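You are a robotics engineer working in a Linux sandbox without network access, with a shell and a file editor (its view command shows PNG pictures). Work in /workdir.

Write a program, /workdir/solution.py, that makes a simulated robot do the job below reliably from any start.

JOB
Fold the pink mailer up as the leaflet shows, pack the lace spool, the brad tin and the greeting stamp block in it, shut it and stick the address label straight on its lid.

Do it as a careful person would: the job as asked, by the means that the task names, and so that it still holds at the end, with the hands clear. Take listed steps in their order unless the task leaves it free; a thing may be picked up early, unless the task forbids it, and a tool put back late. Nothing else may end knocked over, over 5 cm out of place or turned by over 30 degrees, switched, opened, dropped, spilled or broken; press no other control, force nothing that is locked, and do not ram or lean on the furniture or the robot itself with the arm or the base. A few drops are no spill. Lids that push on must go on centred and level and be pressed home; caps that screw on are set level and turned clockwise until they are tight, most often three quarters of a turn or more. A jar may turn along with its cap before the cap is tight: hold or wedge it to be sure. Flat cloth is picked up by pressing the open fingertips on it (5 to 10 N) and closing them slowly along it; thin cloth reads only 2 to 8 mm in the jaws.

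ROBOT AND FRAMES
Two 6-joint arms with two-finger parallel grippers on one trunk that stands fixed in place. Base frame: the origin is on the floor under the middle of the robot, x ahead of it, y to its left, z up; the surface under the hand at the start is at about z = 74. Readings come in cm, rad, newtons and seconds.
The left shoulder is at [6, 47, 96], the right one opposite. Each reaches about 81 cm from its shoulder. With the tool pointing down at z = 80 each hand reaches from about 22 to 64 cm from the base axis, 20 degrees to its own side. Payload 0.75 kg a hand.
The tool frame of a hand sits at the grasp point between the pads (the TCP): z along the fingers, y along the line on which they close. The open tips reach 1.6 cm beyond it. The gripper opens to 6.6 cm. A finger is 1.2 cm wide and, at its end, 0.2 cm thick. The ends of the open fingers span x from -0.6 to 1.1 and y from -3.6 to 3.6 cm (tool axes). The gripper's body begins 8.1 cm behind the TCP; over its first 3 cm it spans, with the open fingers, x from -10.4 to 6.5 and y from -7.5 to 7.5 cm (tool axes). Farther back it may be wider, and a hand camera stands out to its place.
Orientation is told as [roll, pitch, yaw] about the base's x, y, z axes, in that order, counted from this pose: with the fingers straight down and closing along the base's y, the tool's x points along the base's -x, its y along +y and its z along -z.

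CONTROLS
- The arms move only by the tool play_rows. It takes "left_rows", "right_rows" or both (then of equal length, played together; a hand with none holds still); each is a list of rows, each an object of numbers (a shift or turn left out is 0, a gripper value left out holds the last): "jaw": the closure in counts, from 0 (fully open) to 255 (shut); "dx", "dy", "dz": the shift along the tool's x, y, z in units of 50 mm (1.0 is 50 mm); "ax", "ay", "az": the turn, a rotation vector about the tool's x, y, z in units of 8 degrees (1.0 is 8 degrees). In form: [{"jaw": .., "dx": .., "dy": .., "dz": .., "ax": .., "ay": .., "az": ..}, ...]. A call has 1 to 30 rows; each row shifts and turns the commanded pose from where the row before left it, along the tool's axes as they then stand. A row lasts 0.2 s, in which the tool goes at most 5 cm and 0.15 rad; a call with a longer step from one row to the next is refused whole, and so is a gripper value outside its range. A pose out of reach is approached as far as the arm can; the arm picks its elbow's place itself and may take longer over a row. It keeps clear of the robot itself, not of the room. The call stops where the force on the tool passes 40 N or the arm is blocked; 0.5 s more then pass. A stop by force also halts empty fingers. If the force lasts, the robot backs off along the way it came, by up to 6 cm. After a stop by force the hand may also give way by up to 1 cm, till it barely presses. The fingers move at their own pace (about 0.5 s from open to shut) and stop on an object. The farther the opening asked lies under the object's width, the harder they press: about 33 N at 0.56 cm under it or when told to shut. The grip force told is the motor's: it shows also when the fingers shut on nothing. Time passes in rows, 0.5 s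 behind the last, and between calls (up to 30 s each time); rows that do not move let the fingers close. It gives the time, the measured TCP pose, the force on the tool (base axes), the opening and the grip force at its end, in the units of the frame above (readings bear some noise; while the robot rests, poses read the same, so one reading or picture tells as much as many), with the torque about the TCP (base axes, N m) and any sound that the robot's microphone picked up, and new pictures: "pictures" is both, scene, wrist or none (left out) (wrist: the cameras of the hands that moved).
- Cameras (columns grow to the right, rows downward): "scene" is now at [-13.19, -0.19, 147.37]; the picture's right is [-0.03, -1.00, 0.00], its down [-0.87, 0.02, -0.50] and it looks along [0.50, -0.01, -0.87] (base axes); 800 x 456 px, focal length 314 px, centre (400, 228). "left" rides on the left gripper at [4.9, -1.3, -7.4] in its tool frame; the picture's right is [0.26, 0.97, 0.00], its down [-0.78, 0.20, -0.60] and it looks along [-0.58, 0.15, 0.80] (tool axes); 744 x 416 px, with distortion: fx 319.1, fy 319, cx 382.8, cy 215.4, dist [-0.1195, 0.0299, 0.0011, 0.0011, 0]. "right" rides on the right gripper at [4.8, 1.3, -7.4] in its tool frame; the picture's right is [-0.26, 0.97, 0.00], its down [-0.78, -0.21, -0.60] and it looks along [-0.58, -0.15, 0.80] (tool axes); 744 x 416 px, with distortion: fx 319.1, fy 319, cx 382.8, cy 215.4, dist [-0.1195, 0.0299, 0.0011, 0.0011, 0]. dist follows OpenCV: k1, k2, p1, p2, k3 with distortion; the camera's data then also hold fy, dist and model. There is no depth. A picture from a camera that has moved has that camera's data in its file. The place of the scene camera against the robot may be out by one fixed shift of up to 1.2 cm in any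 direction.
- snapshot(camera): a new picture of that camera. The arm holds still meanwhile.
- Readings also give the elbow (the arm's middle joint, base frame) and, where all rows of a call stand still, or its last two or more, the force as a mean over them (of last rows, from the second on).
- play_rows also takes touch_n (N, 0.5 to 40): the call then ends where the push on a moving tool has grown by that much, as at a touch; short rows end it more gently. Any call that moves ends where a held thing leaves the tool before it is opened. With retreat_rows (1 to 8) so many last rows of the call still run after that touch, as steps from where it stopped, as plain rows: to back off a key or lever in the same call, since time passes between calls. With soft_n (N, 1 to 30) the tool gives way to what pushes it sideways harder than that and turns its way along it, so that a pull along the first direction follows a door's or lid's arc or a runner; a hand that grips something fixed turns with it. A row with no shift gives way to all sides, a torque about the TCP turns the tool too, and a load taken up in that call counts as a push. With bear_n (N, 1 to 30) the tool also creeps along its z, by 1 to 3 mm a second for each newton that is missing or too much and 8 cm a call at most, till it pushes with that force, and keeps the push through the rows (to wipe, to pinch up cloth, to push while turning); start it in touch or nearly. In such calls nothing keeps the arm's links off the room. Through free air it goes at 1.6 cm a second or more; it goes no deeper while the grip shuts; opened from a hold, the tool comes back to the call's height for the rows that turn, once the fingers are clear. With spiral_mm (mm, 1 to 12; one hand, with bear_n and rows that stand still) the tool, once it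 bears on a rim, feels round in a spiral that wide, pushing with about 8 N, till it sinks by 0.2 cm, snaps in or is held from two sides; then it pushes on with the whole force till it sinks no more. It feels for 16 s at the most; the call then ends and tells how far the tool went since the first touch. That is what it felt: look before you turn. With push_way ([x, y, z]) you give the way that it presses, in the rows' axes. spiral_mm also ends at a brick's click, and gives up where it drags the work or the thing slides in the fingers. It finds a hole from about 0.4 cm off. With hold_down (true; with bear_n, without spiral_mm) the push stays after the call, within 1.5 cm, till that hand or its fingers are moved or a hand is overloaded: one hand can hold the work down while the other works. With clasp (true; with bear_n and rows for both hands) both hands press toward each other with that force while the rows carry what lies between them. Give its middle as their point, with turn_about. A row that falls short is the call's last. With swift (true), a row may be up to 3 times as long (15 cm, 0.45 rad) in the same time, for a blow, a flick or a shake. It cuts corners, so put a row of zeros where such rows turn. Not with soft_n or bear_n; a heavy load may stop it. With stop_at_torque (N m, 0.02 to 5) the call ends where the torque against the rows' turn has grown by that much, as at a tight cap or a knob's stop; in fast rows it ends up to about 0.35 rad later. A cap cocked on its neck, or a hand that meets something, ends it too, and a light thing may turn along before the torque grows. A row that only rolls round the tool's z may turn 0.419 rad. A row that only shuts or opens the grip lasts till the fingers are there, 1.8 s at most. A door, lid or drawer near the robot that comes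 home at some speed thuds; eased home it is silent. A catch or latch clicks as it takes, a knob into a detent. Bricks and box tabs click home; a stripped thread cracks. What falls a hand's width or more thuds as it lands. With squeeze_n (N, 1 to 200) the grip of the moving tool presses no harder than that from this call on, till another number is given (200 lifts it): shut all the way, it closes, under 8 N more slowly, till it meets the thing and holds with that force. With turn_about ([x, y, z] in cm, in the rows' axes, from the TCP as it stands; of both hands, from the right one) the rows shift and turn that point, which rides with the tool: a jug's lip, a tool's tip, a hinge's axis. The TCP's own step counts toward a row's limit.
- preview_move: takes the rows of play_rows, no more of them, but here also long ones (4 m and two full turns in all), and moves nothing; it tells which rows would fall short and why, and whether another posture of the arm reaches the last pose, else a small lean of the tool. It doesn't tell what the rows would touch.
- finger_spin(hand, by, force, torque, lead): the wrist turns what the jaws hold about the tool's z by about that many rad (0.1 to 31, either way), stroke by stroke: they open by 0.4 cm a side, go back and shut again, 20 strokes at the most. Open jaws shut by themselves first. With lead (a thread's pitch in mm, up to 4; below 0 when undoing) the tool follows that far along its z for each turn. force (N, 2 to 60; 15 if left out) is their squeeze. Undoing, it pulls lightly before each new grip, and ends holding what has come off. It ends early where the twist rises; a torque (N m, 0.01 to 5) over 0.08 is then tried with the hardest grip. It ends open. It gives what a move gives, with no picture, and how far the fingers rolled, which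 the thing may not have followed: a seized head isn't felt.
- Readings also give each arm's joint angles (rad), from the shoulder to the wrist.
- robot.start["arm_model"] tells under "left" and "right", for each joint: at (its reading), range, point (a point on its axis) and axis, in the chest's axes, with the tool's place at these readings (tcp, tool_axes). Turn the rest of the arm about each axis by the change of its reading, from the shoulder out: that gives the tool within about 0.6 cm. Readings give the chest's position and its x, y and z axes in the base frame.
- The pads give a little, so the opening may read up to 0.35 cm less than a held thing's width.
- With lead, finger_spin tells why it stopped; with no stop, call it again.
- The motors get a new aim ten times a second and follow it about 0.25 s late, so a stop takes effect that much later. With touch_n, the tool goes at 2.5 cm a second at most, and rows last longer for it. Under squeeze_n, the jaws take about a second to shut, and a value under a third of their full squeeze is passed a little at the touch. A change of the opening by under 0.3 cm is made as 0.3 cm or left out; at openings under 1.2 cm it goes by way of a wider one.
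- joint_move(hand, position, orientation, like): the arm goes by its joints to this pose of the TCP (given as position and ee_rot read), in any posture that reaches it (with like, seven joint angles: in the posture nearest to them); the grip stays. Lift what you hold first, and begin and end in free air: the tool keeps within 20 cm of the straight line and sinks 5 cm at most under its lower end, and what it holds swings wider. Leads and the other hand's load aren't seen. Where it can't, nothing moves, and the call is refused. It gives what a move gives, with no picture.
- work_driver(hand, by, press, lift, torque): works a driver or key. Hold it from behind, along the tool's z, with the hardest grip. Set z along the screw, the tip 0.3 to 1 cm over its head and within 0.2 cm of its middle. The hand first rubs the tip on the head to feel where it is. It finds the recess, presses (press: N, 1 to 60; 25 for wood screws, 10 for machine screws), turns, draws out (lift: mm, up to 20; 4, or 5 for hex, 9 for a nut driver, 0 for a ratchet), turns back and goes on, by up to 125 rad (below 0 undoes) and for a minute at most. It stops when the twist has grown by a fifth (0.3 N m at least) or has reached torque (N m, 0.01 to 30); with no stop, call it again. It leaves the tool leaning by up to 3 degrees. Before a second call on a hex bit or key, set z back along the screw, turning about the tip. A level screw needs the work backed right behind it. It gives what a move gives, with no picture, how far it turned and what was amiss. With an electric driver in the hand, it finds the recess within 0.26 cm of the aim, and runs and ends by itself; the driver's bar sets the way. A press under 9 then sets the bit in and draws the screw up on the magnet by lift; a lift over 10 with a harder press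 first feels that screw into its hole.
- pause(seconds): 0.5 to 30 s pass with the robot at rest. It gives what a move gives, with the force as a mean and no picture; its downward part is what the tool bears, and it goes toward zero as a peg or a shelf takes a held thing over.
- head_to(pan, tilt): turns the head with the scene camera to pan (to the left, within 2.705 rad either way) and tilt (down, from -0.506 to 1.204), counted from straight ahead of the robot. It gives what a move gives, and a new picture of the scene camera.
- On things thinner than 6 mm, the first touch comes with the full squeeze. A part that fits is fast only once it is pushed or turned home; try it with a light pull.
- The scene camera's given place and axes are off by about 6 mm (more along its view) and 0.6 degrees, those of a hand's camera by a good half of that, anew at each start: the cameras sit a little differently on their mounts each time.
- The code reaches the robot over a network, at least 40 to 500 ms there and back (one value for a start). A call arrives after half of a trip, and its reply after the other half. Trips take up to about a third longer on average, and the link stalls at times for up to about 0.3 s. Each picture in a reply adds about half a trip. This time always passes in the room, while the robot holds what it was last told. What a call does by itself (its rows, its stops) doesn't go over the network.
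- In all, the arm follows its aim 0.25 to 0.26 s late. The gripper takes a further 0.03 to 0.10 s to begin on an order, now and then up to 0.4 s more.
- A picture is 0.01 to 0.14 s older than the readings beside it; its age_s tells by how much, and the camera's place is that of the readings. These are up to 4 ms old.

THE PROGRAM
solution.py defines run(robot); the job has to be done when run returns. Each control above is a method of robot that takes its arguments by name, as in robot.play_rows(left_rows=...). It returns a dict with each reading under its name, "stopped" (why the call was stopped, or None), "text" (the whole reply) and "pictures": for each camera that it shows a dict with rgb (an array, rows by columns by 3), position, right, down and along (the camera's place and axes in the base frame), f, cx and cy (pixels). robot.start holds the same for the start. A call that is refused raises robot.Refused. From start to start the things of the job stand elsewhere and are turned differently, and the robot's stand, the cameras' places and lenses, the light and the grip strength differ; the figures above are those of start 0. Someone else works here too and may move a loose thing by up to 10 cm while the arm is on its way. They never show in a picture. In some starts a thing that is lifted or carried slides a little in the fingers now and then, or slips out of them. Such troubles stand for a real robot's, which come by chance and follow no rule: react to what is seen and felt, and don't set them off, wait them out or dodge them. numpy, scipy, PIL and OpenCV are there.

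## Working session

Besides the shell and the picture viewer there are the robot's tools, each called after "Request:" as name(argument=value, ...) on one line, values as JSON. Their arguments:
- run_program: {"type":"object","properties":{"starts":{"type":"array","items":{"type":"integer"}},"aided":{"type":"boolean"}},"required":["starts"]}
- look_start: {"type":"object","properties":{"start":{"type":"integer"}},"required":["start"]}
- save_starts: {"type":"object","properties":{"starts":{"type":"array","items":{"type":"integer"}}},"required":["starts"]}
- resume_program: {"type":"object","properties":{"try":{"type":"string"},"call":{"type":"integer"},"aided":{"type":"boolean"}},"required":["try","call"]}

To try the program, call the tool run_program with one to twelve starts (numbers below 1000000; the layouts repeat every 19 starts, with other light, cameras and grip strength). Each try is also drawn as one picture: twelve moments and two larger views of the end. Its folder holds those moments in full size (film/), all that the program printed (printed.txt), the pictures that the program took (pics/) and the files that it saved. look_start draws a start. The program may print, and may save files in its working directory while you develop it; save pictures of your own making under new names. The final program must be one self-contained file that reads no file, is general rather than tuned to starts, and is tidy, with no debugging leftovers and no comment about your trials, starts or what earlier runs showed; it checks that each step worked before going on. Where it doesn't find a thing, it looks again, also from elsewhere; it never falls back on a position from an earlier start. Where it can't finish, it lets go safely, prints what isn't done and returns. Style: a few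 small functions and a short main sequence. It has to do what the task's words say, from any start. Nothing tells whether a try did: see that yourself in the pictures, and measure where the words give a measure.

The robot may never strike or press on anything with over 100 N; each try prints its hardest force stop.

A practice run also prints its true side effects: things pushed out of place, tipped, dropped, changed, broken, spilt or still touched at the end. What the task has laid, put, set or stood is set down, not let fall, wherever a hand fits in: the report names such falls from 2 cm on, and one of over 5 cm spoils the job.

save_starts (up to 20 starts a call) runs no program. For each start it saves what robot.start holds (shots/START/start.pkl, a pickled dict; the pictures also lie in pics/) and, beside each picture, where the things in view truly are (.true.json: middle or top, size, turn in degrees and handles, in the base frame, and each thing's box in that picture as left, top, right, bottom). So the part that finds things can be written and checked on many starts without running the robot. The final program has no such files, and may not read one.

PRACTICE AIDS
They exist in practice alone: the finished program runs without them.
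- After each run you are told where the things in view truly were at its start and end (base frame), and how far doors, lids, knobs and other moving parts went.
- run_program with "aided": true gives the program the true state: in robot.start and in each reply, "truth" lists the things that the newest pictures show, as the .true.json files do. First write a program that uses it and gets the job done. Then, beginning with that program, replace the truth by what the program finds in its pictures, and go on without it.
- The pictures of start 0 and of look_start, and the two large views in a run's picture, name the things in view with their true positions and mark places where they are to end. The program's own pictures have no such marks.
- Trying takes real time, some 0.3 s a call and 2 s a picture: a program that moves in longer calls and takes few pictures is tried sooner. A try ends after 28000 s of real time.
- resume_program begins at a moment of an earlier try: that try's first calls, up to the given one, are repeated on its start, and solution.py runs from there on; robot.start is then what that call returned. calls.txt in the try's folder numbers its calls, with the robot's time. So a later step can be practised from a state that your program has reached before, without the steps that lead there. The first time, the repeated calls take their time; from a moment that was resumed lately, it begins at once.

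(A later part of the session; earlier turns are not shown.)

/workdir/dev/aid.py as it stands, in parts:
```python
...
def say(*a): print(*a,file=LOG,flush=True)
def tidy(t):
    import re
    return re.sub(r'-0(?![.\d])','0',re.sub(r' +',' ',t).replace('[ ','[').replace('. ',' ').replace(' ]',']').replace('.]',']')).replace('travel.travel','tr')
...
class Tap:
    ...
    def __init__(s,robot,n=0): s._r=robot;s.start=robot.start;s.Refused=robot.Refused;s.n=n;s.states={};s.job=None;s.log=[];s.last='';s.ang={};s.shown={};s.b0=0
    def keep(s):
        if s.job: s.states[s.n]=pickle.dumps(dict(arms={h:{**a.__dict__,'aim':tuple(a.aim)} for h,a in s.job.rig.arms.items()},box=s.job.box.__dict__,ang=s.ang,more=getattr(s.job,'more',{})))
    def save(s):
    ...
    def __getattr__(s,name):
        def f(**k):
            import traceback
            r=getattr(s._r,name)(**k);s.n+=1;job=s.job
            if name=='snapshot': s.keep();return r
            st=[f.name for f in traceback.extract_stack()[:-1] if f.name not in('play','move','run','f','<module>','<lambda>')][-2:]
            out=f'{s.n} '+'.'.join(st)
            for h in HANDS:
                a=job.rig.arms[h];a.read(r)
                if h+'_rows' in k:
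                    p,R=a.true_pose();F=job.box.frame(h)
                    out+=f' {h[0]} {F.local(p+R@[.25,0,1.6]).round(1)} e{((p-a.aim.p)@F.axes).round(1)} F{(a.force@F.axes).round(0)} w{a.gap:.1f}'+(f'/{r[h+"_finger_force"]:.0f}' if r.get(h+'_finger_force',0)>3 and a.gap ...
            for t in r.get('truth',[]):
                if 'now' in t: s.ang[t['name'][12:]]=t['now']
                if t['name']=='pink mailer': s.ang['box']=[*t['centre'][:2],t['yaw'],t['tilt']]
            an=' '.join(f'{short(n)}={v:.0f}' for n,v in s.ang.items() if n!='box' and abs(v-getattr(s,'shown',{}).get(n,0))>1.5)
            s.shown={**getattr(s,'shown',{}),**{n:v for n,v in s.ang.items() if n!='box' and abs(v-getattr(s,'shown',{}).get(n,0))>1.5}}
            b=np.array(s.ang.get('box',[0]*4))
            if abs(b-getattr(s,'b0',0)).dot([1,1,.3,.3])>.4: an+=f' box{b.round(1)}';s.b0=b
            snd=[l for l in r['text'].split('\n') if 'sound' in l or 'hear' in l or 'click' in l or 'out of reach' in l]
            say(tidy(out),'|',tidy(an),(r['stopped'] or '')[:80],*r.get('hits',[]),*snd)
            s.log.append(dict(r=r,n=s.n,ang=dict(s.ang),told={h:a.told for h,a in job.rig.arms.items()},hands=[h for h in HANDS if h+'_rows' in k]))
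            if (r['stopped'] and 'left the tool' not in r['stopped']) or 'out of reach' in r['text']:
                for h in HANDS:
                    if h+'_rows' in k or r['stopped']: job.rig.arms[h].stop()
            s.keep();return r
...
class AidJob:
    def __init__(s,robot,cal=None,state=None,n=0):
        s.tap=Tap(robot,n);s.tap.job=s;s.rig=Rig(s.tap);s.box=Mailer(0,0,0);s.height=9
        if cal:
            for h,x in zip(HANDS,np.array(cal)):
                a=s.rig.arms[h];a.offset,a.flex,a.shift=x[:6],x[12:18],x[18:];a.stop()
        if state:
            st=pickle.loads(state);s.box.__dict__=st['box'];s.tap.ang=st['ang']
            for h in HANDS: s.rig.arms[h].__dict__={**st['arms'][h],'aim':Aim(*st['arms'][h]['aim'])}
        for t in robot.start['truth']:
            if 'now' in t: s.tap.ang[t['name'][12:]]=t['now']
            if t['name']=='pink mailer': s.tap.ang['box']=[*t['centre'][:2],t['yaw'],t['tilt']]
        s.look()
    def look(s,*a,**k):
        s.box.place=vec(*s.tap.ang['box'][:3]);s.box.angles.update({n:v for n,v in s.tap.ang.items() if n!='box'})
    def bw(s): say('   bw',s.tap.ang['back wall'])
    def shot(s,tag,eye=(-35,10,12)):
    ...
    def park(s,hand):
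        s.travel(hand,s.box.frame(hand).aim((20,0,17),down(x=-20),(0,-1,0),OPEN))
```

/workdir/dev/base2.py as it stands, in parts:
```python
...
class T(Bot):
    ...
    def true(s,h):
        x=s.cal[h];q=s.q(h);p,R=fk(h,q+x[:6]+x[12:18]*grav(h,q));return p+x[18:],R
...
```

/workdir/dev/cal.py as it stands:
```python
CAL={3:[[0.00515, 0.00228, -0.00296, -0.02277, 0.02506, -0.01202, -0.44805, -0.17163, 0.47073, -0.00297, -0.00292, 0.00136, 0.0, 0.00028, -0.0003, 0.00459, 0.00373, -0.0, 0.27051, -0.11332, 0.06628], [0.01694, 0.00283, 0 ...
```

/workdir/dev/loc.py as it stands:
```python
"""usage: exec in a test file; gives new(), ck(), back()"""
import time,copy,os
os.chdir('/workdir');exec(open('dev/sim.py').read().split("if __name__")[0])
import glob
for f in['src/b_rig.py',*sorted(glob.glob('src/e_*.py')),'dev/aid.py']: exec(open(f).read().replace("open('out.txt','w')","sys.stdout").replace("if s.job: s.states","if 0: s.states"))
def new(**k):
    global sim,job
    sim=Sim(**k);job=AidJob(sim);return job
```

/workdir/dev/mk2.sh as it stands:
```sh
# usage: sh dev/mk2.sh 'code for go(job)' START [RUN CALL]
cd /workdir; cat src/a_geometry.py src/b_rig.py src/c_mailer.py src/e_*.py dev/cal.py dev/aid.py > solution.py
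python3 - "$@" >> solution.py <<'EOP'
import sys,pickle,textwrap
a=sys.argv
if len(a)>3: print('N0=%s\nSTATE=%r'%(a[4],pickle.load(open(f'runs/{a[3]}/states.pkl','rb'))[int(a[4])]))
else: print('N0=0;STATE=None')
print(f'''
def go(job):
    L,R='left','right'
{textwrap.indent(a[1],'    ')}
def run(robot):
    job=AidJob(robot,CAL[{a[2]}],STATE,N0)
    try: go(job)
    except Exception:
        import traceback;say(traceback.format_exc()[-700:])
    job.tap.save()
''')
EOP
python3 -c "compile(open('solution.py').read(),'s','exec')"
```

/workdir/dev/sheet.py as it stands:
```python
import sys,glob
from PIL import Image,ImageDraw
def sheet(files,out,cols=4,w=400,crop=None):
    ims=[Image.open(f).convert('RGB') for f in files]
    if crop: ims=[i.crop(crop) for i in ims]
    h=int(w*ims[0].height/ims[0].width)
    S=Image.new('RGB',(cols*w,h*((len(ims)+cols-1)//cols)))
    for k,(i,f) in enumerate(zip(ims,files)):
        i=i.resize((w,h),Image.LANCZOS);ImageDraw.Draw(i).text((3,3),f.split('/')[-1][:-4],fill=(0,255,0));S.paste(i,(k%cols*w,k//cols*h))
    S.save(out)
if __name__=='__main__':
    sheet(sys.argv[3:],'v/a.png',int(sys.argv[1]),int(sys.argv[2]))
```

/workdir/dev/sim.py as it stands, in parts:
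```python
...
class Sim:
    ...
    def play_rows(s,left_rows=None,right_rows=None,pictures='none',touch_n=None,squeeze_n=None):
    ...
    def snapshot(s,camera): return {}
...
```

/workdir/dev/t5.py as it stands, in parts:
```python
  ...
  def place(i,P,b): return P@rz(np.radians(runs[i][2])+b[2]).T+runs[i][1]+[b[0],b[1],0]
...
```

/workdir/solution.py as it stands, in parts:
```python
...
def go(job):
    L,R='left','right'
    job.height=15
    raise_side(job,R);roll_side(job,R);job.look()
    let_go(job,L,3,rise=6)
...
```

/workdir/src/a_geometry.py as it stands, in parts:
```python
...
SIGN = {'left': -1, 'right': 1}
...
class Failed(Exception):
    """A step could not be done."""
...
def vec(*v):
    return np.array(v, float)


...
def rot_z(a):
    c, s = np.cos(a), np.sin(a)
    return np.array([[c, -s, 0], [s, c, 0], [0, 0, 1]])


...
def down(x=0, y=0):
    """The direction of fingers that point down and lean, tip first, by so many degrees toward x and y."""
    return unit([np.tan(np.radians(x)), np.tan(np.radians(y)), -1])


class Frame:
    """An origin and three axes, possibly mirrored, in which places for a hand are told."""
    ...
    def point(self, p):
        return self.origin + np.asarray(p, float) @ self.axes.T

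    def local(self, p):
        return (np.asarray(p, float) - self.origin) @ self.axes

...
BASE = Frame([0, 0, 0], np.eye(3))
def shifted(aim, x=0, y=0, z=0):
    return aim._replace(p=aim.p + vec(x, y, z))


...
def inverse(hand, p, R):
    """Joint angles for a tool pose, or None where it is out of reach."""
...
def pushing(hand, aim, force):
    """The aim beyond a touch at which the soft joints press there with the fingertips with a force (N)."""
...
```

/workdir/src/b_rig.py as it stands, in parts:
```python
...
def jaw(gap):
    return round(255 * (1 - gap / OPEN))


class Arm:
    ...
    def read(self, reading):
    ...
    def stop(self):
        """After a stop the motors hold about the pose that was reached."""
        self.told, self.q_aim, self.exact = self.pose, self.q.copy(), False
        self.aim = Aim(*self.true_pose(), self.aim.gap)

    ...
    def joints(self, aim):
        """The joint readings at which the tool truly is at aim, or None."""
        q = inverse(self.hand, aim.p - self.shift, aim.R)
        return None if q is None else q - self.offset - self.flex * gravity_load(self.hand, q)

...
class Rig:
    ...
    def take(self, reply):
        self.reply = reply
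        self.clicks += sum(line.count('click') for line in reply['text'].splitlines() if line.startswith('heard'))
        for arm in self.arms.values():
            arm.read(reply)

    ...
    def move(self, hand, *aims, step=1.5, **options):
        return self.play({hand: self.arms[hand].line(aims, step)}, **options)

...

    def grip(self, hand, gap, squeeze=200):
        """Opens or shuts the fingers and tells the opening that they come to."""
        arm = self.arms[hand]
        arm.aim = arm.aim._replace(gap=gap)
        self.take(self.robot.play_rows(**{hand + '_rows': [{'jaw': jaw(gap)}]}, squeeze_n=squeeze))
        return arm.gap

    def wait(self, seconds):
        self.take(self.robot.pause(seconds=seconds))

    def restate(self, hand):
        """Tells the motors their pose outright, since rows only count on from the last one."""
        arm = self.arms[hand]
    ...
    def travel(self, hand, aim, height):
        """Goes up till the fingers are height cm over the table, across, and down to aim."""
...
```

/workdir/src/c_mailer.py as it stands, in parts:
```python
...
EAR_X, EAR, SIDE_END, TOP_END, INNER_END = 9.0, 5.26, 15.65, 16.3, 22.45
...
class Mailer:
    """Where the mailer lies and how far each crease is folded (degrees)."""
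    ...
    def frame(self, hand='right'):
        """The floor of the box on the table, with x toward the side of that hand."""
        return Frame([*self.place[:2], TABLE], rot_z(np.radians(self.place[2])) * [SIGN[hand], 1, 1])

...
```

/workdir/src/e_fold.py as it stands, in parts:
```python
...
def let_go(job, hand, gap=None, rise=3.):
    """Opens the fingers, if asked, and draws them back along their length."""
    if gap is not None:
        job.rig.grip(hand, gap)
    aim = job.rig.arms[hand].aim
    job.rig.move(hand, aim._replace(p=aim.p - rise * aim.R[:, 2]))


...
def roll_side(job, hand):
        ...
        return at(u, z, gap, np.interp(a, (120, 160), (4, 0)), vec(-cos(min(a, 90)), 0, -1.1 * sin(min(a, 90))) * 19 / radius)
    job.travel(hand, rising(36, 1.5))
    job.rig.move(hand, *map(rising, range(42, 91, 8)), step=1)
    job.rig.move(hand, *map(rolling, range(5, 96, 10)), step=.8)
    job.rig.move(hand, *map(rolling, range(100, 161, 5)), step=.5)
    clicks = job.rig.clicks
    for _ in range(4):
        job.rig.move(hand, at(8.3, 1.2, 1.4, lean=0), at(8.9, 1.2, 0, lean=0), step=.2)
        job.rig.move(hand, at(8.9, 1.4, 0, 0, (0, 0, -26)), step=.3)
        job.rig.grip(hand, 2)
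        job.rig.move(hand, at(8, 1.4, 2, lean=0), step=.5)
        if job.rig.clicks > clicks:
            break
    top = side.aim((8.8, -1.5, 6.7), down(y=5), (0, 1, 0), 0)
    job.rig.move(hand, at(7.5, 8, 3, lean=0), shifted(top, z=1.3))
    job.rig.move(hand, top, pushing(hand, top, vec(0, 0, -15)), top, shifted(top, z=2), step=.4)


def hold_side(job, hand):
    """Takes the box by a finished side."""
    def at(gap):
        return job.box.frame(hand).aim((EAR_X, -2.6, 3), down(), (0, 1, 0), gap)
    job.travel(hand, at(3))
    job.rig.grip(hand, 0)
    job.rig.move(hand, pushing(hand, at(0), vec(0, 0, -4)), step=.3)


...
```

```bash
cd /workdir; python3 dev/sheet.py 2 700 runs/059_start0/film/11_482s.png runs/003_start3/pics/087_left.png runs/003_start3/pics/088_left.png runs/002_start0/pics/002_left.png; cat shots/0/*/000_scene.true.json 2>/dev/null | head -c 5000; ls shots/0
```

```text
{"time_s": 0.0, "things": [{"name": "pink mailer", "centre": [31.5, -7.0, 74.1], "size": [18.6, 11.3, 0.3], "yaw": -54.0, "tilt": 0, "foot_top_z": [74.0, 74.3], "box": [379, 186, 459, 248]}, {"name": "lace spool", "centre": [28.0, 34.5, 75.3], "size": [4.2, 4.2, 1.7], "yaw": 88.0, "tilt": 0, "foot_top_z": [74.5, 76.2], "box": [251, 221, 270, 238]}, {"name": "pink mailer inside", "top": [31.9, -6.8, 74.3], "size": [14.2, 8.6], "yaw": -54.0}, {"name": "brad tin", "centre": [27.6, 25.1, 75.3], "size": [4.0, 4.0, 1.7], "yaw": -92.0, "tilt": 0, "foot_top_z": [74.5, 76.2], "box": [288, 222, 305, 238]}, {"name": "greeting stamp block", "centre": [32.8, 29.6, 75.3], "size": [4.4, 2.4, 1.7], "yaw": -92.0, "tilt": 0, "foot_top_z": [74.5, 76.2], "box": [272, 208, 292, 219]}, {"name": "address label", "centre": [39.6, 29.4, 82.0], "size": [6.0, 8.5, 0.0], "yaw": -92.0, "tilt": 0, "foot_top_z":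 [81.9, 82.1], "box": [264, 164, 293, 191]}, {"name": "pink mailer back wall", "centre": [38.6, -1.8, 74.1], "moves": "turns", "axis": [0.59, -0.8, 0.0], "pivot": [36.1, -3.7, 74.1], "now": -0.0, "shut_open": [90.0, 0.0], "box": [367, 173, 431, 220]}, {"name": "pink mailer left back ear", "centre": [31.7, 7.4, 74.1], "handles": [[30.2, 8.7, 74.1]], "moves": "turns", "axis": [0.8, 0.59, 0.0], "pivot": [33.4, 5.5, 74.1], "now": 0.0, "shut_open": [90.0, 0.0], "box": [355, 205, 379, 229]}, {"name": "pink mailer lid", "centre": [45.6, 3.3, 74.1], "moves": "turns", "axis": [0.59, -0.8, 0.0], "pivot": [41.2, 0.1, 74.1], "now": -0.0, "shut_open": [90.0, 0.0], "box": [347, 152, 415, 203]}, {"name": "pink mailer left outer wall", "centre": [24.1, 3.0, 74.1], "moves": "turns", "axis": [0.8, 0.59, 0.0], "pivot": [26.0, 0.5, 74.1], "now": -0.0, "shut_open": [90.0, 0.0], "box": [359, 221, 403, 249]}, {"name": "pink mailer right back ear", "centre": [45.3, -11.1, 74.1], "handles": [[46.2, -12.9, 74.1]], "moves": "turns", "axis": [-0.8, -0.59, 0.0], "pivot": [44.0, -9.0, 74.1], "now": 0.0, "shut_open": [90.0, 0.0], "box": [417, 168, 443, 186]}, {"name": "pink mailer front wall", "centre": [24.5, -12.2, 74.1], "moves": "turns", "axis": [-0.59, 0.8, 0.0], "pivot": [27.0, -10.4, 74.1], "now": 0.0, "shut_open": [90.0, 0.0], "box": [410, 213, 475, 248]}, {"name": "pink mailer left lid wing", "centre": [39.4, 11.8, 74.1], "handles": [[38.9, 14.3, 74.1]], "moves": "turns", "axis": [0.8, 0.59, 0.0], "pivot": [40.6, 9.8, 74.1], "now": 0.0, "shut_open": [90.0, 0.0], "box": [336, 180, 368, 205]}, {"name": "pink mailer right outer wall", "centre": [39.0, -17.1, 74.1], "moves": "turns", "axis": [-0.8, -0.59, 0.0], "pivot": [37.1, -14.5, 74.1], "now": -0.0, "shut_open": [90.0, 0.0], "box": [432, 175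, 476, 213]}, {"name": "pink mailer left wall top", "centre": [22.1, 5.8, 74.1], "moves": "turns", "axis": [0.8, 0.59, 0.0], "pivot": [22.3, 5.5, 74.1], "now": 0.0, "shut_open": [90.0, 0.0], "box": [358, 234, 372, 249]}, {"name": "pink mailer right lid wing", "centre": [51.9, -5.1, 74.1], "handles": [[54.1, -6.3, 74.1]], "moves": "turns", "axis": [-0.8, -0.59, 0.0], "pivot": [50.3, -3.4, 74.1], "now": 0.0, "shut_open": [90.0, 0.0], "box": [394, 149, 419, 174]}]}pics
start.pkl
```

View /workdir/v/a.png

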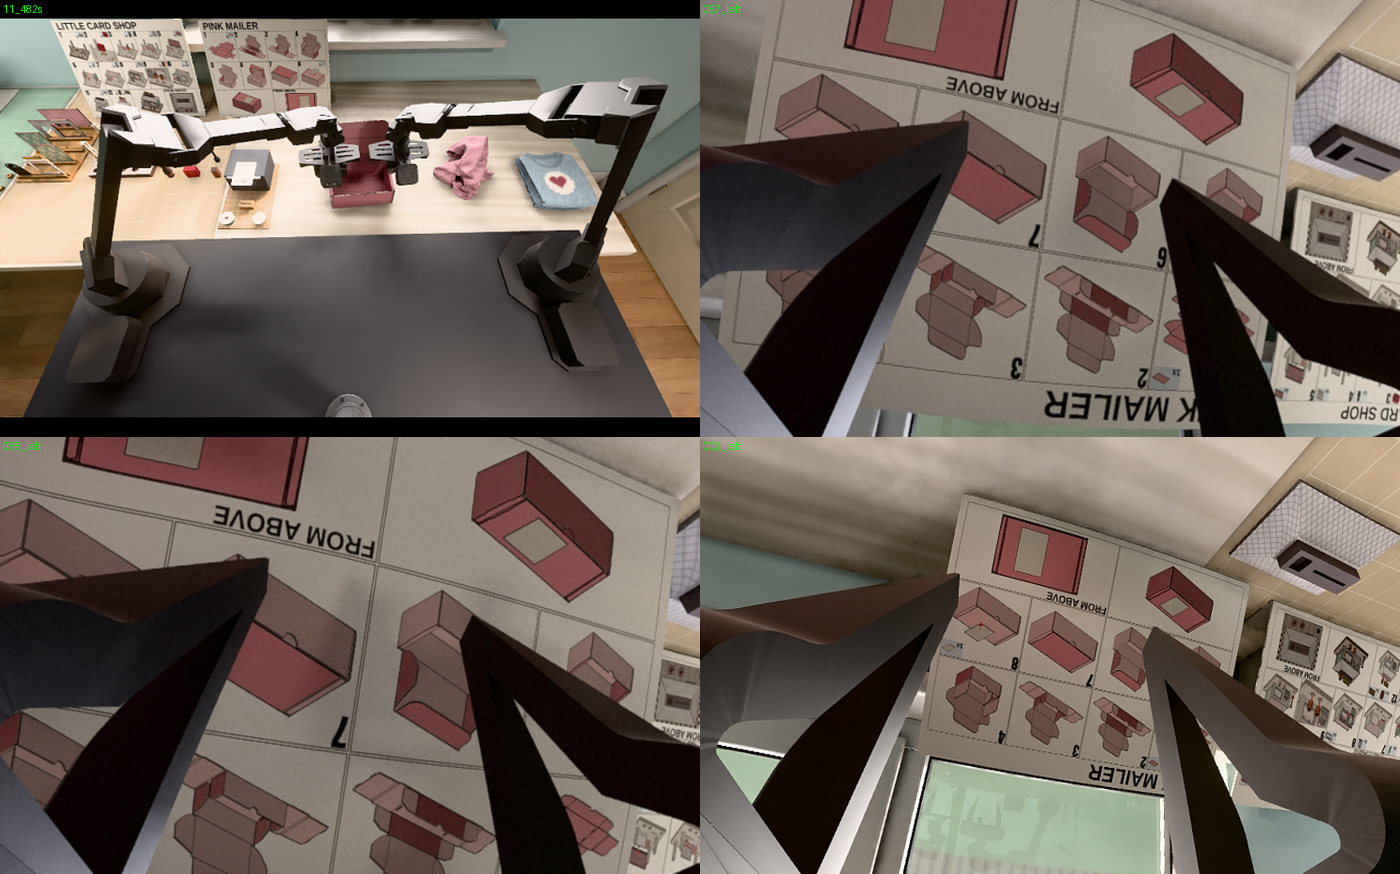

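```bash
cd /workdir; cat dev/cam.py | head -60; python3 - <<'E'
import cv2,numpy as np,json
im=cv2.imread('runs/002_start0/pics/002_left.png');print(im.shape)
K=np.array([[319.1,0,382.8],[0,319,215.4],[0,0,1]]);d=np.array([-0.1195,0.0299,0.0011,0.0011,0])
u=cv2.undistort(im,K,d)
c=u[60:190,290:440]
cv2.imwrite('v/a.png',cv2.resize(c,None,fx=6,fy=6,interpolation=cv2.INTER_CUBIC))
E
```

```text
import cv2
def cam_axes(c): return np.column_stack([c['right'],c['down'],c['along']])
def project(c,P,pose=None):
    p,R=(c['position'],cam_axes(c)) if pose is None else pose
    X=(np.asarray(P,float)-p)@R;z=np.maximum(X[...,2],1e-3);x,y=X[...,0]/z,X[...,1]/z
    r2=x*x+y*y
    if 'dist' in c:
        k1,k2,p1,p2,k3=c['dist'];g=1+r2*(k1+r2*(k2+r2*k3))
        x,y=x*g+2*p1*x*y+p2*(r2+2*x*x),y*g+p1*(r2+2*y*y)+2*p2*x*y
    return np.stack([c['f']*x+c['cx'],c.get('fy',c['f'])*y+c['cy']],-1)
def rays(c,uv,pose=None):
    R=cam_axes(c) if pose is None else pose[1]
    K=np.array([[c['f'],0,c['cx']],[0,c.get('fy',c['f']),c['cy']],[0,0,1]])
    n=cv2.undistortPointsIter(np.asarray(uv,float).reshape(-1,1,2),K,np.array(c.get('dist',np.zeros(5)),float),None,None,(3,30,1e-9))[:,0]
    return np.column_stack([n,np.ones(len(n))])@R.T
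(416, 744, 3)
```

View /workdir/v/a.png

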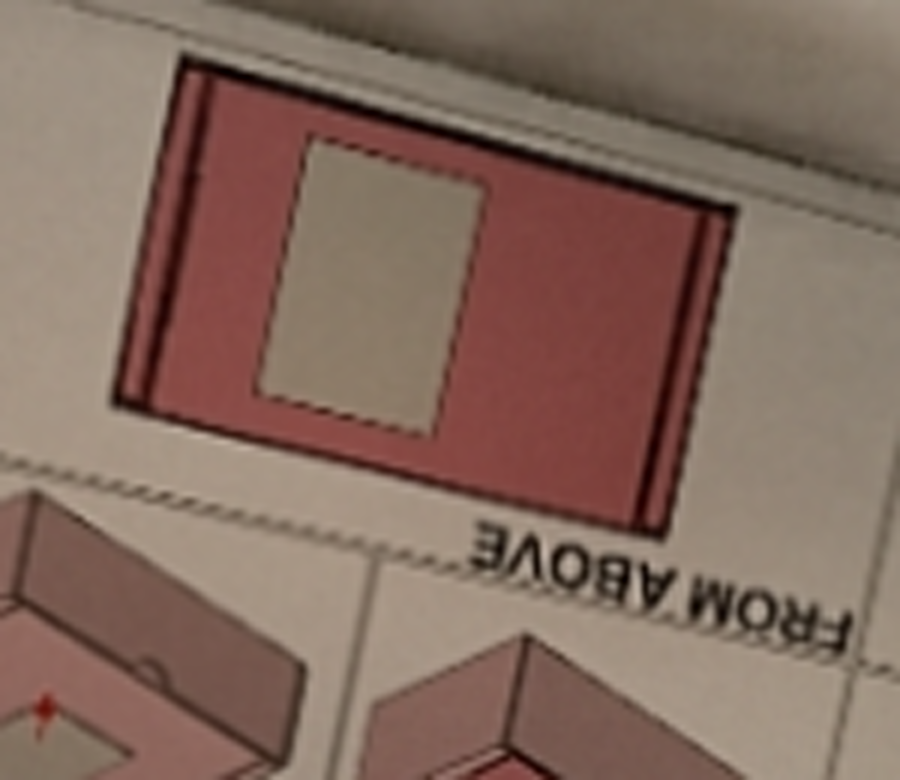

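```bash
cd /workdir; python3 - <<'E'
import cv2,numpy as np
s=np.float32([(181,55),(738,207),(666,539),(112,405)]);d=np.float32([(9.48,-5.8),(-9.48,-5.8),(-9.48,5.8),(9.48,5.8)])
H=cv2.getPerspectiveTransform(s,d);L=cv2.perspectiveTransform(np.float32([[(309,135),(487,183),(434,437),(256,393)]]),H)[0];print(L.round(2),L.mean(0))
E
python3 - <<'E'
import json,glob
for f in sorted(glob.glob('/workdir/shots/*/pics/*.true.json')):
    for t in json.load(open(f))['things']:
        if 'label' in t['name'] and 'scene' in f: print(f.split('/')[3],t)
E
```

```text
[[ 5.   -4.38]
 [-1.01 -4.38]
 [-1.01  4.29]
 [ 5.02  4.29]] [ 2.0016847  -0.04447174]
0 {'name': 'address label', 'centre': [39.6, 29.4, 82.0], 'size': [6.0, 8.5, 0.0], 'yaw': -92.0, 'tilt': 0, 'foot_top_z': [81.9, 82.1], 'box': [264, 164, 293, 191]}
1 {'name': 'address label', 'centre': [41.7, 28.2, 82.0], 'size': [6.0, 8.5, 0.0], 'yaw': -94.0, 'tilt': 0, 'foot_top_z': [81.9, 82.1], 'box': [355, 123, 390, 153]}
10 {'name': 'address label', 'centre': [46.5, 29.9, 82.0], 'size': [6.0, 8.5, 0.0], 'yaw': -93.0, 'tilt': 0, 'foot_top_z': [81.9, 82.1], 'box': [420, 138, 456, 167]}
11 {'name': 'address label', 'centre': [50.9, 30.4, 82.0], 'size': [6.0, 8.5, 0.0], 'yaw': -93.0, 'tilt': 0, 'foot_top_z': [81.9, 82.1], 'box': [299, 192, 325, 214]}
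12 {'name': 'address label', 'centre': [47.0, 28.3, 82.0], 'size': [6.0, 8.5, 0.0], 'yaw': -97.0, 'tilt': 0, 'foot_top_z': [81.9, 82.1], 'box': [297, 197, 330, 225]}
12 {'name': 'label feeder', 'centre': [51.0, 27.8, 78.2], 'size': [12.0, 11.8, 7.5], 'yaw': -97.0, 'tilt': 0, 'foot_top_z': [74.5, 82.0], 'box': [292, 183, 350, 235]}
13 {'name': 'address label', 'centre': [48.9, 29.4, 82.0], 'size': [6.0, 8.5, 0.0], 'yaw': -89.0, 'tilt': 0, 'foot_top_z': [81.9, 82.1], 'box': [261, 173, 290, 198]}
14 {'name': 'address label', 'centre': [44.4, 29.2, 82.0], 'size': [6.0, 8.5, 0.0], 'yaw': -92.0, 'tilt': 0, 'foot_top_z': [81.9, 82.1], 'box': [374, 104, 405, 130]}
15 {'name': 'address label', 'centre': [44.5, 28.7, 82.0], 'size': [6.0, 8.5, 0.0], 'yaw': -101.0, 'tilt': 0, 'foot_top_z': [81.9, 82.1], 'box': [394, 98, 434, 129]}
15 {'name': 'label feeder', 'centre': [48.5, 27.9, 78.2], 'size': [12.0, 11.8, 7.5], 'yaw': -101.0, 'tilt': 0, 'foot_top_z': [74.5, 82.0], 'box': [393, 82, 456, 146]}
16 {'name': 'address label', 'centre': [45.7, 30.4, 82.0], 'size': [6.0, 8.5, 0.0], 'yaw': -88.0, 'tilt': 0, 'foot_top_z': [81.9, 82.1], 'box': [357, 135, 387, 161]}
17 {'name': 'address label', 'centre': [40.6, 29.8, 82.0], 'size': [6.0, 8.5, 0.0], 'yaw': -96.0, 'tilt': 0, 'foot_top_z': [81.9, 82.1], 'box': [388, 168, 422, 195]}
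17 {'name': 'label feeder', 'centre': [44.7, 29.3, 78.2], 'size': [12.0, 11.8, 7.5], 'yaw': -96.0, 'tilt': 0, 'foot_top_z': [74.5, 82.0], 'box': [386, 154, 440, 208]}
18 {'name': 'address label', 'centre': [38.8, 29.8, 82.0], 'size': [6.0, 8.5, 0.0], 'yaw': 84.0, 'tilt': 0, 'foot_top_z': [81.9, 82.1], 'box': [233, 133, 268, 164]}
18 {'name': 'label feeder', 'centre': [34.8, 30.2, 78.2], 'size': [12.0, 11.8, 7.5], 'yaw': 84.0, 'tilt': 0, 'foot_top_z': [74.5, 82.0], 'box': [214, 141, 287, 203]}
2 {'name': 'address label', 'centre': [46.7, 27.2, 82.0], 'size': [6.0, 8.5, 0.0], 'yaw': -98.0, 'tilt': 0, 'foot_top_z': [81.9, 82.1], 'box': [269, 160, 300, 185]}
3 {'name': 'address label', 'centre': [41.0, 34.8, 82.0], 'size': [6.0, 8.5, 0.0], 'yaw': -87.0, 'tilt': 0, 'foot_top_z': [81.9, 82.1], 'box': [373, 155, 401, 178]}
4 {'name': 'address label', 'centre': [35.6, 25.6, 82.0], 'size': [6.0, 8.5, 0.0], 'yaw': -88.0, 'tilt': 0, 'foot_top_z': [81.9, 82.1], 'box': [267, 262, 295, 292]}
4 {'name': 'label feeder', 'centre': [39.6, 25.8, 78.2], 'size': [12.0, 11.8, 7.5], 'yaw': -88.0, 'tilt': 0, 'foot_top_z': [74.5, 82.0], 'box': [258, 246, 314, 297]}
5 {'name': 'address label', 'centre': [42.7, 27.6, 82.0], 'size': [6.0, 8.5, 0.0], 'yaw': -100.0, 'tilt': 0, 'foot_top_z': [81.9, 82.1], 'box': [401, 190, 435, 217]}
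5 {'name': 'label feeder', 'centre': [46.7, 26.9, 78.2], 'size': [12.0, 11.8, 7.5], 'yaw': -100.0, 'tilt': 0, 'foot_top_z': [74.5, 82.0], 'box': [400, 176, 454, 230]}
6 {'name': 'address label', 'centre': [37.6, 29.8, 82.0], 'size': [6.0, 8.5, 0.0], 'yaw': -95.0, 'tilt': 0, 'foot_top_z': [81.9, 82.1], 'box': [305, 137, 339, 167]}
7 {'name': 'address label', 'centre': [40.7, 33.0, 82.0], 'size': [6.0, 8.5, 0.0], 'yaw': -97.0, 'tilt': 0, 'foot_top_z': [81.9, 82.1], 'box': [324, 220, 353, 245]}
7 {'name': 'label feeder', 'centre': [44.7, 32.6, 78.2], 'size': [12.0, 11.8, 7.5], 'yaw': -97.0, 'tilt': 0, 'foot_top_z': [74.5, 82.0], 'box': [321, 207, 371, 254]}
8 {'name': 'address label', 'centre': [42.0, 33.5, 82.0], 'size': [6.0, 8.5, 0.0], 'yaw': -96.0, 'tilt': 0, 'foot_top_z': [81.9, 82.1], 'box': [294, 136, 324, 162]}
9 {'name': 'address label', 'centre': [49.6, 25.8, 82.0], 'size': [6.0, 8.5, 0.0], 'yaw': -90.0, 'tilt': 0, 'foot_top_z': [81.9, 82.1], 'box': [247, 159, 274, 187]}
```

```bash
cd /workdir
python3 - <<'E'
import re
s=open('src/b_rig.py').read()
old=s[s.index("    def grip(self"):s.index("    def wait(self")]
new='''    def grip(self, hand, gap, squeeze=200):
        """Opens or shuts the fingers and tells the opening that they come to."""
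        self.arms[hand].aim = self.arms[hand].aim._replace(gap=gap)
        for _ in range(3):
            self.take(self.robot.play_rows(**{hand + '_rows': [{'jaw': jaw(gap)}]}, squeeze_n=squeeze))
            if not self.reply['stopped']:
                break
            for arm in self.arms.values():
                arm.stop()
        return self.arms[hand].gap

'''
open('src/b_rig.py','w').write(s.replace(old,new))
s=open('src/e_fold.py').read()
s=s.replace('''        job.rig.move(hand, at(8.9, 1.4, 0, 0, (0, 0, -26)), step=.3)
        job.rig.grip(hand, 2)''','''        job.rig.move(hand, at(8.9, 1.4, 0, 0, (0, 0, -26)), step=.3)
        if job.rig.clicks > clicks:
            job.rig.move(hand, at(8.9, 1.4, 0, 0), step=.5)
        job.rig.grip(hand, 2)''').replace("vec(0, 0, -15)), top","vec(0, 0, -14)), top")
s=s.replace('''    def at(gap):
        return job.box.frame(hand).aim((EAR_X, -2.6, 3), down(), (0, 1, 0), gap)
    job.travel(hand, at(3))
    job.rig.grip(hand, 0)
    job.rig.move(hand, pushing(hand, at(0), vec(0, 0, -4)), step=.3)
''','''    job.travel(hand, side_grip(job.box, hand, 3))
    job.rig.grip(hand, 0)
    job.rig.move(hand, pushing(hand, side_grip(job.box, hand), vec(0, 0, -4)), step=.3)


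def carry_box(job, hand, place):
    """Draws the box by the side that a hand holds to a place (x, y, yaw) and lets go."""
    job.rig.move(hand, side_grip(job.box, hand), side_grip(Mailer(*place), hand), step=.8)
    let_go(job, hand, 3, rise=7)
''').replace('''def hold_side(job, hand):''','''def side_grip(box, hand, gap=0):
    return box.frame(hand).aim((EAR_X, -2.6, 3), down(), (0, 1, 0), gap)


def hold_side(job, hand):''')
open('src/e_fold.py','w').write(s)
E
cat > src/e_pack.py <<'E'


# ---------------------------------------------------------------- packing

Item = namedtuple('Item', 'size berth lean')
ITEMS = {'stamp block': Item((4.4, 2.4, 1.7), (0, -2.1), 5),
         'brad tin': Item((4, 4, 1.7), (3.5, 1.4), 19),
         'lace spool': Item((4.2, 4.2, 1.7), (-3.5, 1.4), 19)}
LABEL_SIZE = 6, 8.5
GRIP_HEIGHT = .45


def level(place):
    """The frame of a thing that stands at (x, y, z, yaw)."""
    return Frame(place[:3], rot_z(np.radians(place[3])))


def hand_points(gap):
    """Points all over a hand, in its tool frame."""
    parts = [(-3, 3, -7.5, 7.5, -12, -8.1), (-10.4, -3, -2.6, 2.6, -15, -10), (3, 6.5, -3.6, 3.6, -11, -6.8)]
    points = [np.mgrid[a:b:6j, c:d:11j, e:f:2j].reshape(3, -1).T for a, b, c, d, e, f in parts]
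    across, out, depth = np.mgrid[-1:1:3j, 0:1:2j, 0:9.7:20j].reshape(3, -1)
    thickness = gap / 2 + out * np.minimum(.2 + .32 * depth, 2.6)
    points += [np.column_stack([.25 + across * (.45 + .27 * depth), s * thickness, 1.6 - depth]) for s in (-1, 1)]
    return np.vstack(points)


def clearance(aim, blocks):
    """The distance between a hand and the nearest of some blocks (frame, middle, size)."""
    points = aim.p + hand_points(aim.gap) @ aim.R.T
    beyond = [abs(frame.local(points) - middle) - np.divide(size, 2) for frame, middle, size in blocks]
    return min((np.linalg.norm(np.maximum(b, 0), axis=1) + np.minimum(b.max(1), 0)).min() for b in beyond)


def obstacles(job, but):
    """The robot's deck, the feeder with its label, and the things to be packed."""
    feeder = level(job.things['label'])
    return [(BASE, (-2, 0, 78), (40, 200, 10.6)), (feeder, (0, 4.05, -4), (12, 11.8, 8)), (feeder, (0, 0, 0), (*LABEL_SIZE, .4)),
            *((level(job.things[name]), (0, 0, .85), ITEMS[name].size) for name in ITEMS if name != but)]


def item_grip(place, name, gap=0):
    return level(place).aim((0, 0, GRIP_HEIGHT), down(y=ITEMS[name].lean), (0, 1, 0), gap)


def best_grip(job, hand, name):
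    """The way to take a thing that leaves the hand most room."""
    *spot, yaw = job.things[name]
    width, depth, _ = ITEMS[name].size
    aims = [item_grip((*spot, yaw + spin), name, width + 1.8) for spin in range(0, 360, 15 if width == depth else 180)]
    blocks, arm = obstacles(job, name), job.rig.arms[hand]
    aims = [aim for aim in aims if arm.joints(aim) is not None and arm.joints(shifted(aim, z=11)) is not None]
    if not aims:
        raise Failed(f'the {name} is out of reach')
    return max(aims, key=lambda aim: min(clearance(aim, blocks), 1.5) - .1 * abs(arm.joints(aim)[5]))


def pick(job, hand, name):
    """Takes a thing by its sides and lifts it."""
    aim = best_grip(job, hand, name)
    job.travel(hand, aim)
    job.rig.grip(hand, 0, squeeze=15)
    job.rig.move(hand, shifted(aim._replace(gap=0), z=11))


def stow(job, hand, name):
    """Sets the thing in the hand down on its place in the box."""
    floor, (width, _, _), berth = job.box.frame(), ITEMS[name].size, ITEMS[name].berth

    def at(x, y, z, gap=0):
        return item_grip((*floor.point((x, y, z)), job.box.place[2]), name, gap)
    gate = SIGN[hand] * 17, -2, 11
    job.travel(hand, at(*gate))
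    job.rig.move(hand, at(*berth, 9), at(*berth, 1.2))
    job.rig.move(hand, at(*berth, .1), step=.3)
    job.rig.grip(hand, width + .8)
    job.rig.move(hand, at(*berth, 9, width + .8), at(*gate, width + .8))
E
python3 - <<'E'
s=open('/workdir/dev/aid.py').read()
s=s.replace("s.b0=0\n","s.b0=0;s.things={}\n",1)
s=s.replace("""            an=' '.join(""","""            mv=s.see(r)
            an=' '.join(""").replace("say(tidy(out),'|',tidy(an),","say(tidy(out),'|',tidy(an+mv),")
s=s.replace("    def keep(s):","""    def see(s,r):
        out=''
        for t in r.get('truth',[]):
            n={'greeting stamp block':'stamp block','address label':'label'}.get(t['name'],t['name'])
            if n in('stamp block','brad tin','lace spool','label'):
                v=vec(*t['centre'][:2],t['centre'][2]-t['size'][2]/2,t['yaw'])
                if n not in s.things or abs(v-s.things[n])@[1,1,1,.05]>.25: out+=f" {n.split()[-1]}{v.round(1)}t{t['tilt']:.0f}"
                s.things[n]=v
        return out
    def keep(s):""",1)
s=s.replace("more=getattr(s.job,'more',{})","things=s.things")
s=s.replace("s.tap.ang=st['ang']","s.tap.ang=st['ang'];s.tap.things=st.get('things',{})")
s=s.replace("        s.look()\n    def look","        s.tap.see(robot.start);s.things={};s.look()\n    def look").replace("    def look(s,*a,**k):\n","    def look(s,*a,**k):\n        s.things.update(s.tap.things)\n")
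open('/workdir/dev/aid.py','w').write(s)
E
cat > /tmp/t.py <<'E'
exec(open('/workdir/dev/loc.py').read())
import json
new(place=(38,0,-90))
for st in range(19):
    T={t['name']:t for t in json.load(open(glob.glob(f'shots/{st}/pics/*scene.true.json')[0]))['things']}
    job.tap.things={};job.tap.see({'truth':T.values()});job.things=job.tap.things
    if len(job.things)<4: print(st,list(job.things));continue
    out=[]
    for n in ITEMS:
        a=best_grip(job,'left',n);out.append('%s cl %.1f az %.0f'%(n[-5:],clearance(a,obstacles(job,n)),np.degrees(np.arctan2(a.R[1,0],a.R[0,0]))));job.things[n]=vec(38,0,74,0)
    print(st,out)
for cx,cy in((38,0),(38,2),(38,-2)):
  for n in ITEMS:
    F=Mailer(cx,cy,-90).frame()
    print(cx,cy,n,[None if (q:=inverse('left',*item_grip((*F.point((*b,z)),-90),n)[:2])) is None else np.degrees(q).round() for b,z in((ITEMS[n].berth,0),(ITEMS[n].berth,9),((-17,-2),11))])
E
python3 /tmp/t.py
```

```text
0 ['block cl 0.8 az -2', 'd tin cl 2.4 az 103', 'spool cl 2.2 az -107']
1 ['block cl 0.9 az -4', 'd tin cl 2.5 az 101', 'spool cl 2.1 az 71']
2 ['block cl 0.8 az -8', 'd tin cl 2.4 az 97', 'spool cl 2.0 az 67']
3 ['block cl 0.8 az 3', 'd tin cl 2.3 az 108', 'spool cl 2.0 az 78']
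4 ['block cl 0.9 az 2', 'd tin cl 1.1 az 122', 'spool cl 1.1 az -133']
5 ['block cl 0.8 az -10', 'd tin cl 2.4 az 95', 'spool cl 2.0 az 65']
6 ['block cl 0.8 az -5', 'd tin cl 1.2 az 115', 'spool cl 2.1 az -110']
7 ['block cl 0.9 az -7', 'd tin cl 2.4 az 98', 'spool cl 2.3 az -112']
8 ['block cl 0.8 az -6', 'd tin cl 2.4 az 99', 'spool cl 2.3 az -111']
9 ['block cl 0.8 az 0', 'd tin cl 2.4 az 105', 'spool cl 2.0 az 75']
10 ['block cl 0.8 az -3', 'd tin cl 2.4 az 102', 'spool cl 2.1 az 72']
11 ['block cl 0.9 az -3', 'd tin cl 2.4 az 102', 'spool cl 2.1 az 72']
12 ['block cl 0.9 az -7', 'd tin cl 2.5 az 98', 'spool cl 2.1 az 68']
13 ['block cl 0.8 az 1', 'd tin cl 2.4 az 106', 'spool cl 2.0 az 76']
14 ['block cl 0.9 az -2', 'd tin cl 2.5 az 103', 'spool cl 2.1 az 73']
15 ['block cl 0.8 az -11', 'd tin cl 2.4 az 94', 'spool cl 2.3 az -116']
16 ['block cl 0.9 az 2', 'd tin cl 2.5 az 107', 'spool cl 2.1 az 77']
17 ['block cl 0.8 az -6', 'd tin cl 2.4 az 99', 'spool cl 2.0 az 69']
18 ['block cl 0.9 az 174', 'd tin cl 3.0 az 159', 'spool cl 5.4 az 159']
38 0 stamp block [array([  59.,   53.,   63.,   -5.,   61., -118.]), array([  59.,   46.,   59.,   -5.,   72., -119.]), array([  47.,   19.,  102.,   -4.,   55., -130.])]
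38 0 brad tin [array([  63.,   60.,   52.,  -19.,   61., -109.]), array([  63.,   53.,   49.,  -18.,   71., -113.]), array([  53.,   15.,  111.,  -22.,   44., -113.])]
38 0 lace spool [array([  59.,   47.,   77.,  -22.,   47., -107.]), array([  59.,   38.,   75.,  -19.,   58., -112.]), array([  53.,   15.,  111.,  -22.,   44., -113.])]
38 2 stamp block [array([  58.,   50.,   70.,   -5.,   58., -119.]), array([  58.,   42.,   67.,   -5.,   69., -120.]), array([  45.,   17.,  106.,   -4.,   54., -132.])]
38 2 brad tin [array([  62.,   56.,   60.,  -20.,   56., -108.]), array([  62.,   48.,   58.,  -18.,   66., -112.]), array([  51.,   12.,  115.,  -22.,   42., -114.])]
38 2 lace spool [array([  58.,   45.,   83.,  -23.,   44., -107.]), array([  58.,   35.,   81.,  -20.,   55., -112.]), array([  51.,   12.,  115.,  -22.,   42., -114.])]
38 -2 stamp block [array([  60.,   57.,   54.,   -5.,   66., -118.]), array([  60.,   50.,   51.,   -4.,   77., -119.]), array([  49.,   21.,   99.,   -4.,   57., -129.])]
38 -2 brad tin [array([  64.,   66.,   40.,  -19.,   67., -110.]), array([  64.,   59.,   36.,  -17.,   77., -114.]), array([  55.,   17.,  107.,  -22.,   46., -112.])]
38 -2 lace spool [array([  60.,   50.,   71.,  -21.,   51., -107.]), array([  60.,   42.,   69.,  -19.,   61., -112.]), array([  55.,   17.,  107.,  -22.,   46., -112.])]
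```

```bash
cd /workdir; python3 - <<'E'
s=open('src/e_pack.py').read()
s=s.replace('''    """The robot's deck, the feeder with its label, and the things to be packed."""
    feeder = level(job.things['label'])
    return [(BASE, (-2, 0, 78), (40, 200, 10.6)), (feeder, (0, 4.05, -4), (12, 11.8, 8)), (feeder, (0, 0, 0), (*LABEL_SIZE, .4)),
''','''    """The robot's deck, the open box, the feeder with its label, and the things to be packed."""
    floor, feeder = job.box.frame(), level(job.things['label'])
    return [(BASE, (-2, 0, 78), (40, 200, 10.6)), (floor, (0, 0, 3.3), (19, 11.6, 6.6)), (floor, (0, 6, 15), (28, 2, 17)),
            (feeder, (0, 4.05, -4), (12, 11.8, 8)), (feeder, (0, 0, 0), (*LABEL_SIZE, .4)),
''')
open('src/e_pack.py','w').write(s)
E
cat > /tmp/x.txt <<'E'
for a in job.rig.arms.values(): a.stop()
job.height=15
job.tap.things.update({'lace spool':vec(28,34.5,74.5,88),'brad tin':vec(27.6,25.1,74.5,-92),'stamp block':vec(32.8,29.6,74.5,-92),'label':vec(39.6,29.4,82,-92)});job.look()
job.park(R);job.look()
hold_side(job,L);carry_box(job,L,(38,0,-90));job.look()
job.park(R)
job.height=11
for n in ITEMS:
    job.travel(L,shifted(best_grip(job,L,n),z=11));job.tap.snapshot(camera=L)
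    pick(job,L,n);stow(job,L,n);job.look()
job.tap.snapshot(camera=L)
E
sh dev/mk2.sh "$(cat /tmp/x.txt)" 0 059_start0 170
```

```text
(no output)
```

Request:
resume_program(try="059_start0", call=170, aided=true)

```text
start 0: the program ran to its end; ended at 596 s after 45 calls; force stops 1, the hardest at 42 N; side effects: none; picture: runs/060_start0/film.png
truly, at the start (base frame, cm): pink mailer middle [31.5, -7.0, 74.1], turned -54.0 degrees; lace spool middle [28.0, 34.5, 75.3], turned 88.0 degrees; pink mailer inside top [31.9, -6.8, 74.3], turned -54.0 degrees; brad tin middle [27.6, 25.1, 75.3], turned -92.0 degrees; greeting stamp block middle [32.8, 29.6, 75.3], turned -92.0 degrees; address label middle [39.6, 29.4, 82.0], turned -92.0 degrees; pink mailer back wall middle [38.6, -1.8, 74.1], turned to -0.0 degrees (shut 90.0, open 0.0); pink mailer left back ear middle [31.7, 7.4, 74.1], turned to 0.0 degrees (shut 90.0, open 0.0); pink mailer lid middle [45.6, 3.3, 74.1], turned to -0.0 degrees (shut 90.0, open 0.0); pink mailer left outer wall middle [24.1, 3.0, 74.1], turned to -0.0 degrees (shut 90.0, open 0.0); pink mailer right back ear middle [45.3, -11.1, 74.1], turned to 0.0 degrees (shut 90.0, open 0.0); pink mailer front wall middle [24.5, -12.2, 74.1], turned to 0.0 degrees (shut 90.0, open 0.0); pink mailer left lid wing middle [39.4, 11.8, 74.1], turned to 0.0 degrees (shut 90.0, open 0.0); pink mailer right outer wall middle [39.0, -17.1, 74.1], turned to -0.0 degrees (shut 90.0, open 0.0); pink mailer left wall top middle [22.1, 5.8, 74.1], turned to 0.0 degrees (shut 90.0, open 0.0); pink mailer right lid wing middle [51.9, -5.1, 74.1], turned to 0.0 degrees (shut 90.0, open 0.0)
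truly, at the end (base frame, cm): pink mailer middle [37.9, -0.2, 74.1], turned -89.0 degrees; lace spool middle [38.9, 3.2, 75.1], turned -166.0 degrees; pink mailer inside top [38.3, -0.2, 74.3], turned -89.0 degrees; brad tin middle [39.1, -3.8, 75.1], turned 166.0 degrees; greeting stamp block middle [36.1, -0.4, 75.1], turned -90.0 degrees; address label middle [39.6, 29.4, 82.0], turned -92.0 degrees; pink mailer left wall top middle [37.8, 8.8, 80.4], turned to 92.0 degrees (shut 90.0, open 0.0); pink mailer left lid wing middle [43.4, 10.3, 86.0], turned to 0.1 degrees (shut 90.0, open 0.0); pink mailer left outer wall middle [37.8, 9.1, 77.3], turned to 89.6 degrees (shut 90.0, open 0.0); pink mailer right lid wing middle [43.7, -10.7, 86.0], turned to 0.1 degrees (shut 90.0, open 0.0); pink mailer left inner wall middle [37.8, 8.4, 77.3], turned to 87.3 degrees (shut 90.0, open 0.0); pink mailer left back ear middle [41.0, 8.8, 77.2], turned to 89.5 degrees (shut 90.0, open 0.0); pink mailer right wall top middle [38.0, -9.3, 80.5], turned to 80.5 degrees (shut 90.0, open 0.0); label feeder middle [43.7, 29.3, 78.2], turned -92.0 degrees; brown project board middle [37.6, 29.5, 74.2], turned -92.0 degrees; pink mailer right outer wall middle [38.0, -9.6, 77.3], turned to 89.6 degrees (shut 90.0, open 0.0)
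truly, parts that move: pink mailer back wall turns from 90 (shut) to 0 (open) degrees: -0 at the start, -0 to 90.3 on the way, 90 at the end; pink mailer left back ear turns from 90 (shut) to 0 (open) degrees: 0 at the start, 0 to 89.8 on the way, 89.5 at the end; pink mailer lid turns from 90 (shut) to 0 (open) degrees: -0 at the start, -0 to -0 on the way, -0 at the end; pink mailer left outer wall turns from 90 (shut) to 0 (open) degrees: -0 at the start, -0 to 90.3 on the way, 89.6 at the end; pink mailer right back ear turns from 90 (shut) to 0 (open) degrees: 0 at the start, 0 to 90 on the way, 89.5 at the end; pink mailer front wall turns from 90 (shut) to 0 (open) degrees: 0 at the start, 0 to 91.1 on the way, 90.5 at the end; pink mailer left lid wing turns from 90 (shut) to 0 (open) degrees: 0 at the start, 0 to 0.1 on the way, 0.1 at the end; pink mailer right outer wall turns from 90 (shut) to 0 (open) degrees: -0 at the start, -0 to 90.4 on the way, 89.6 at the end
```

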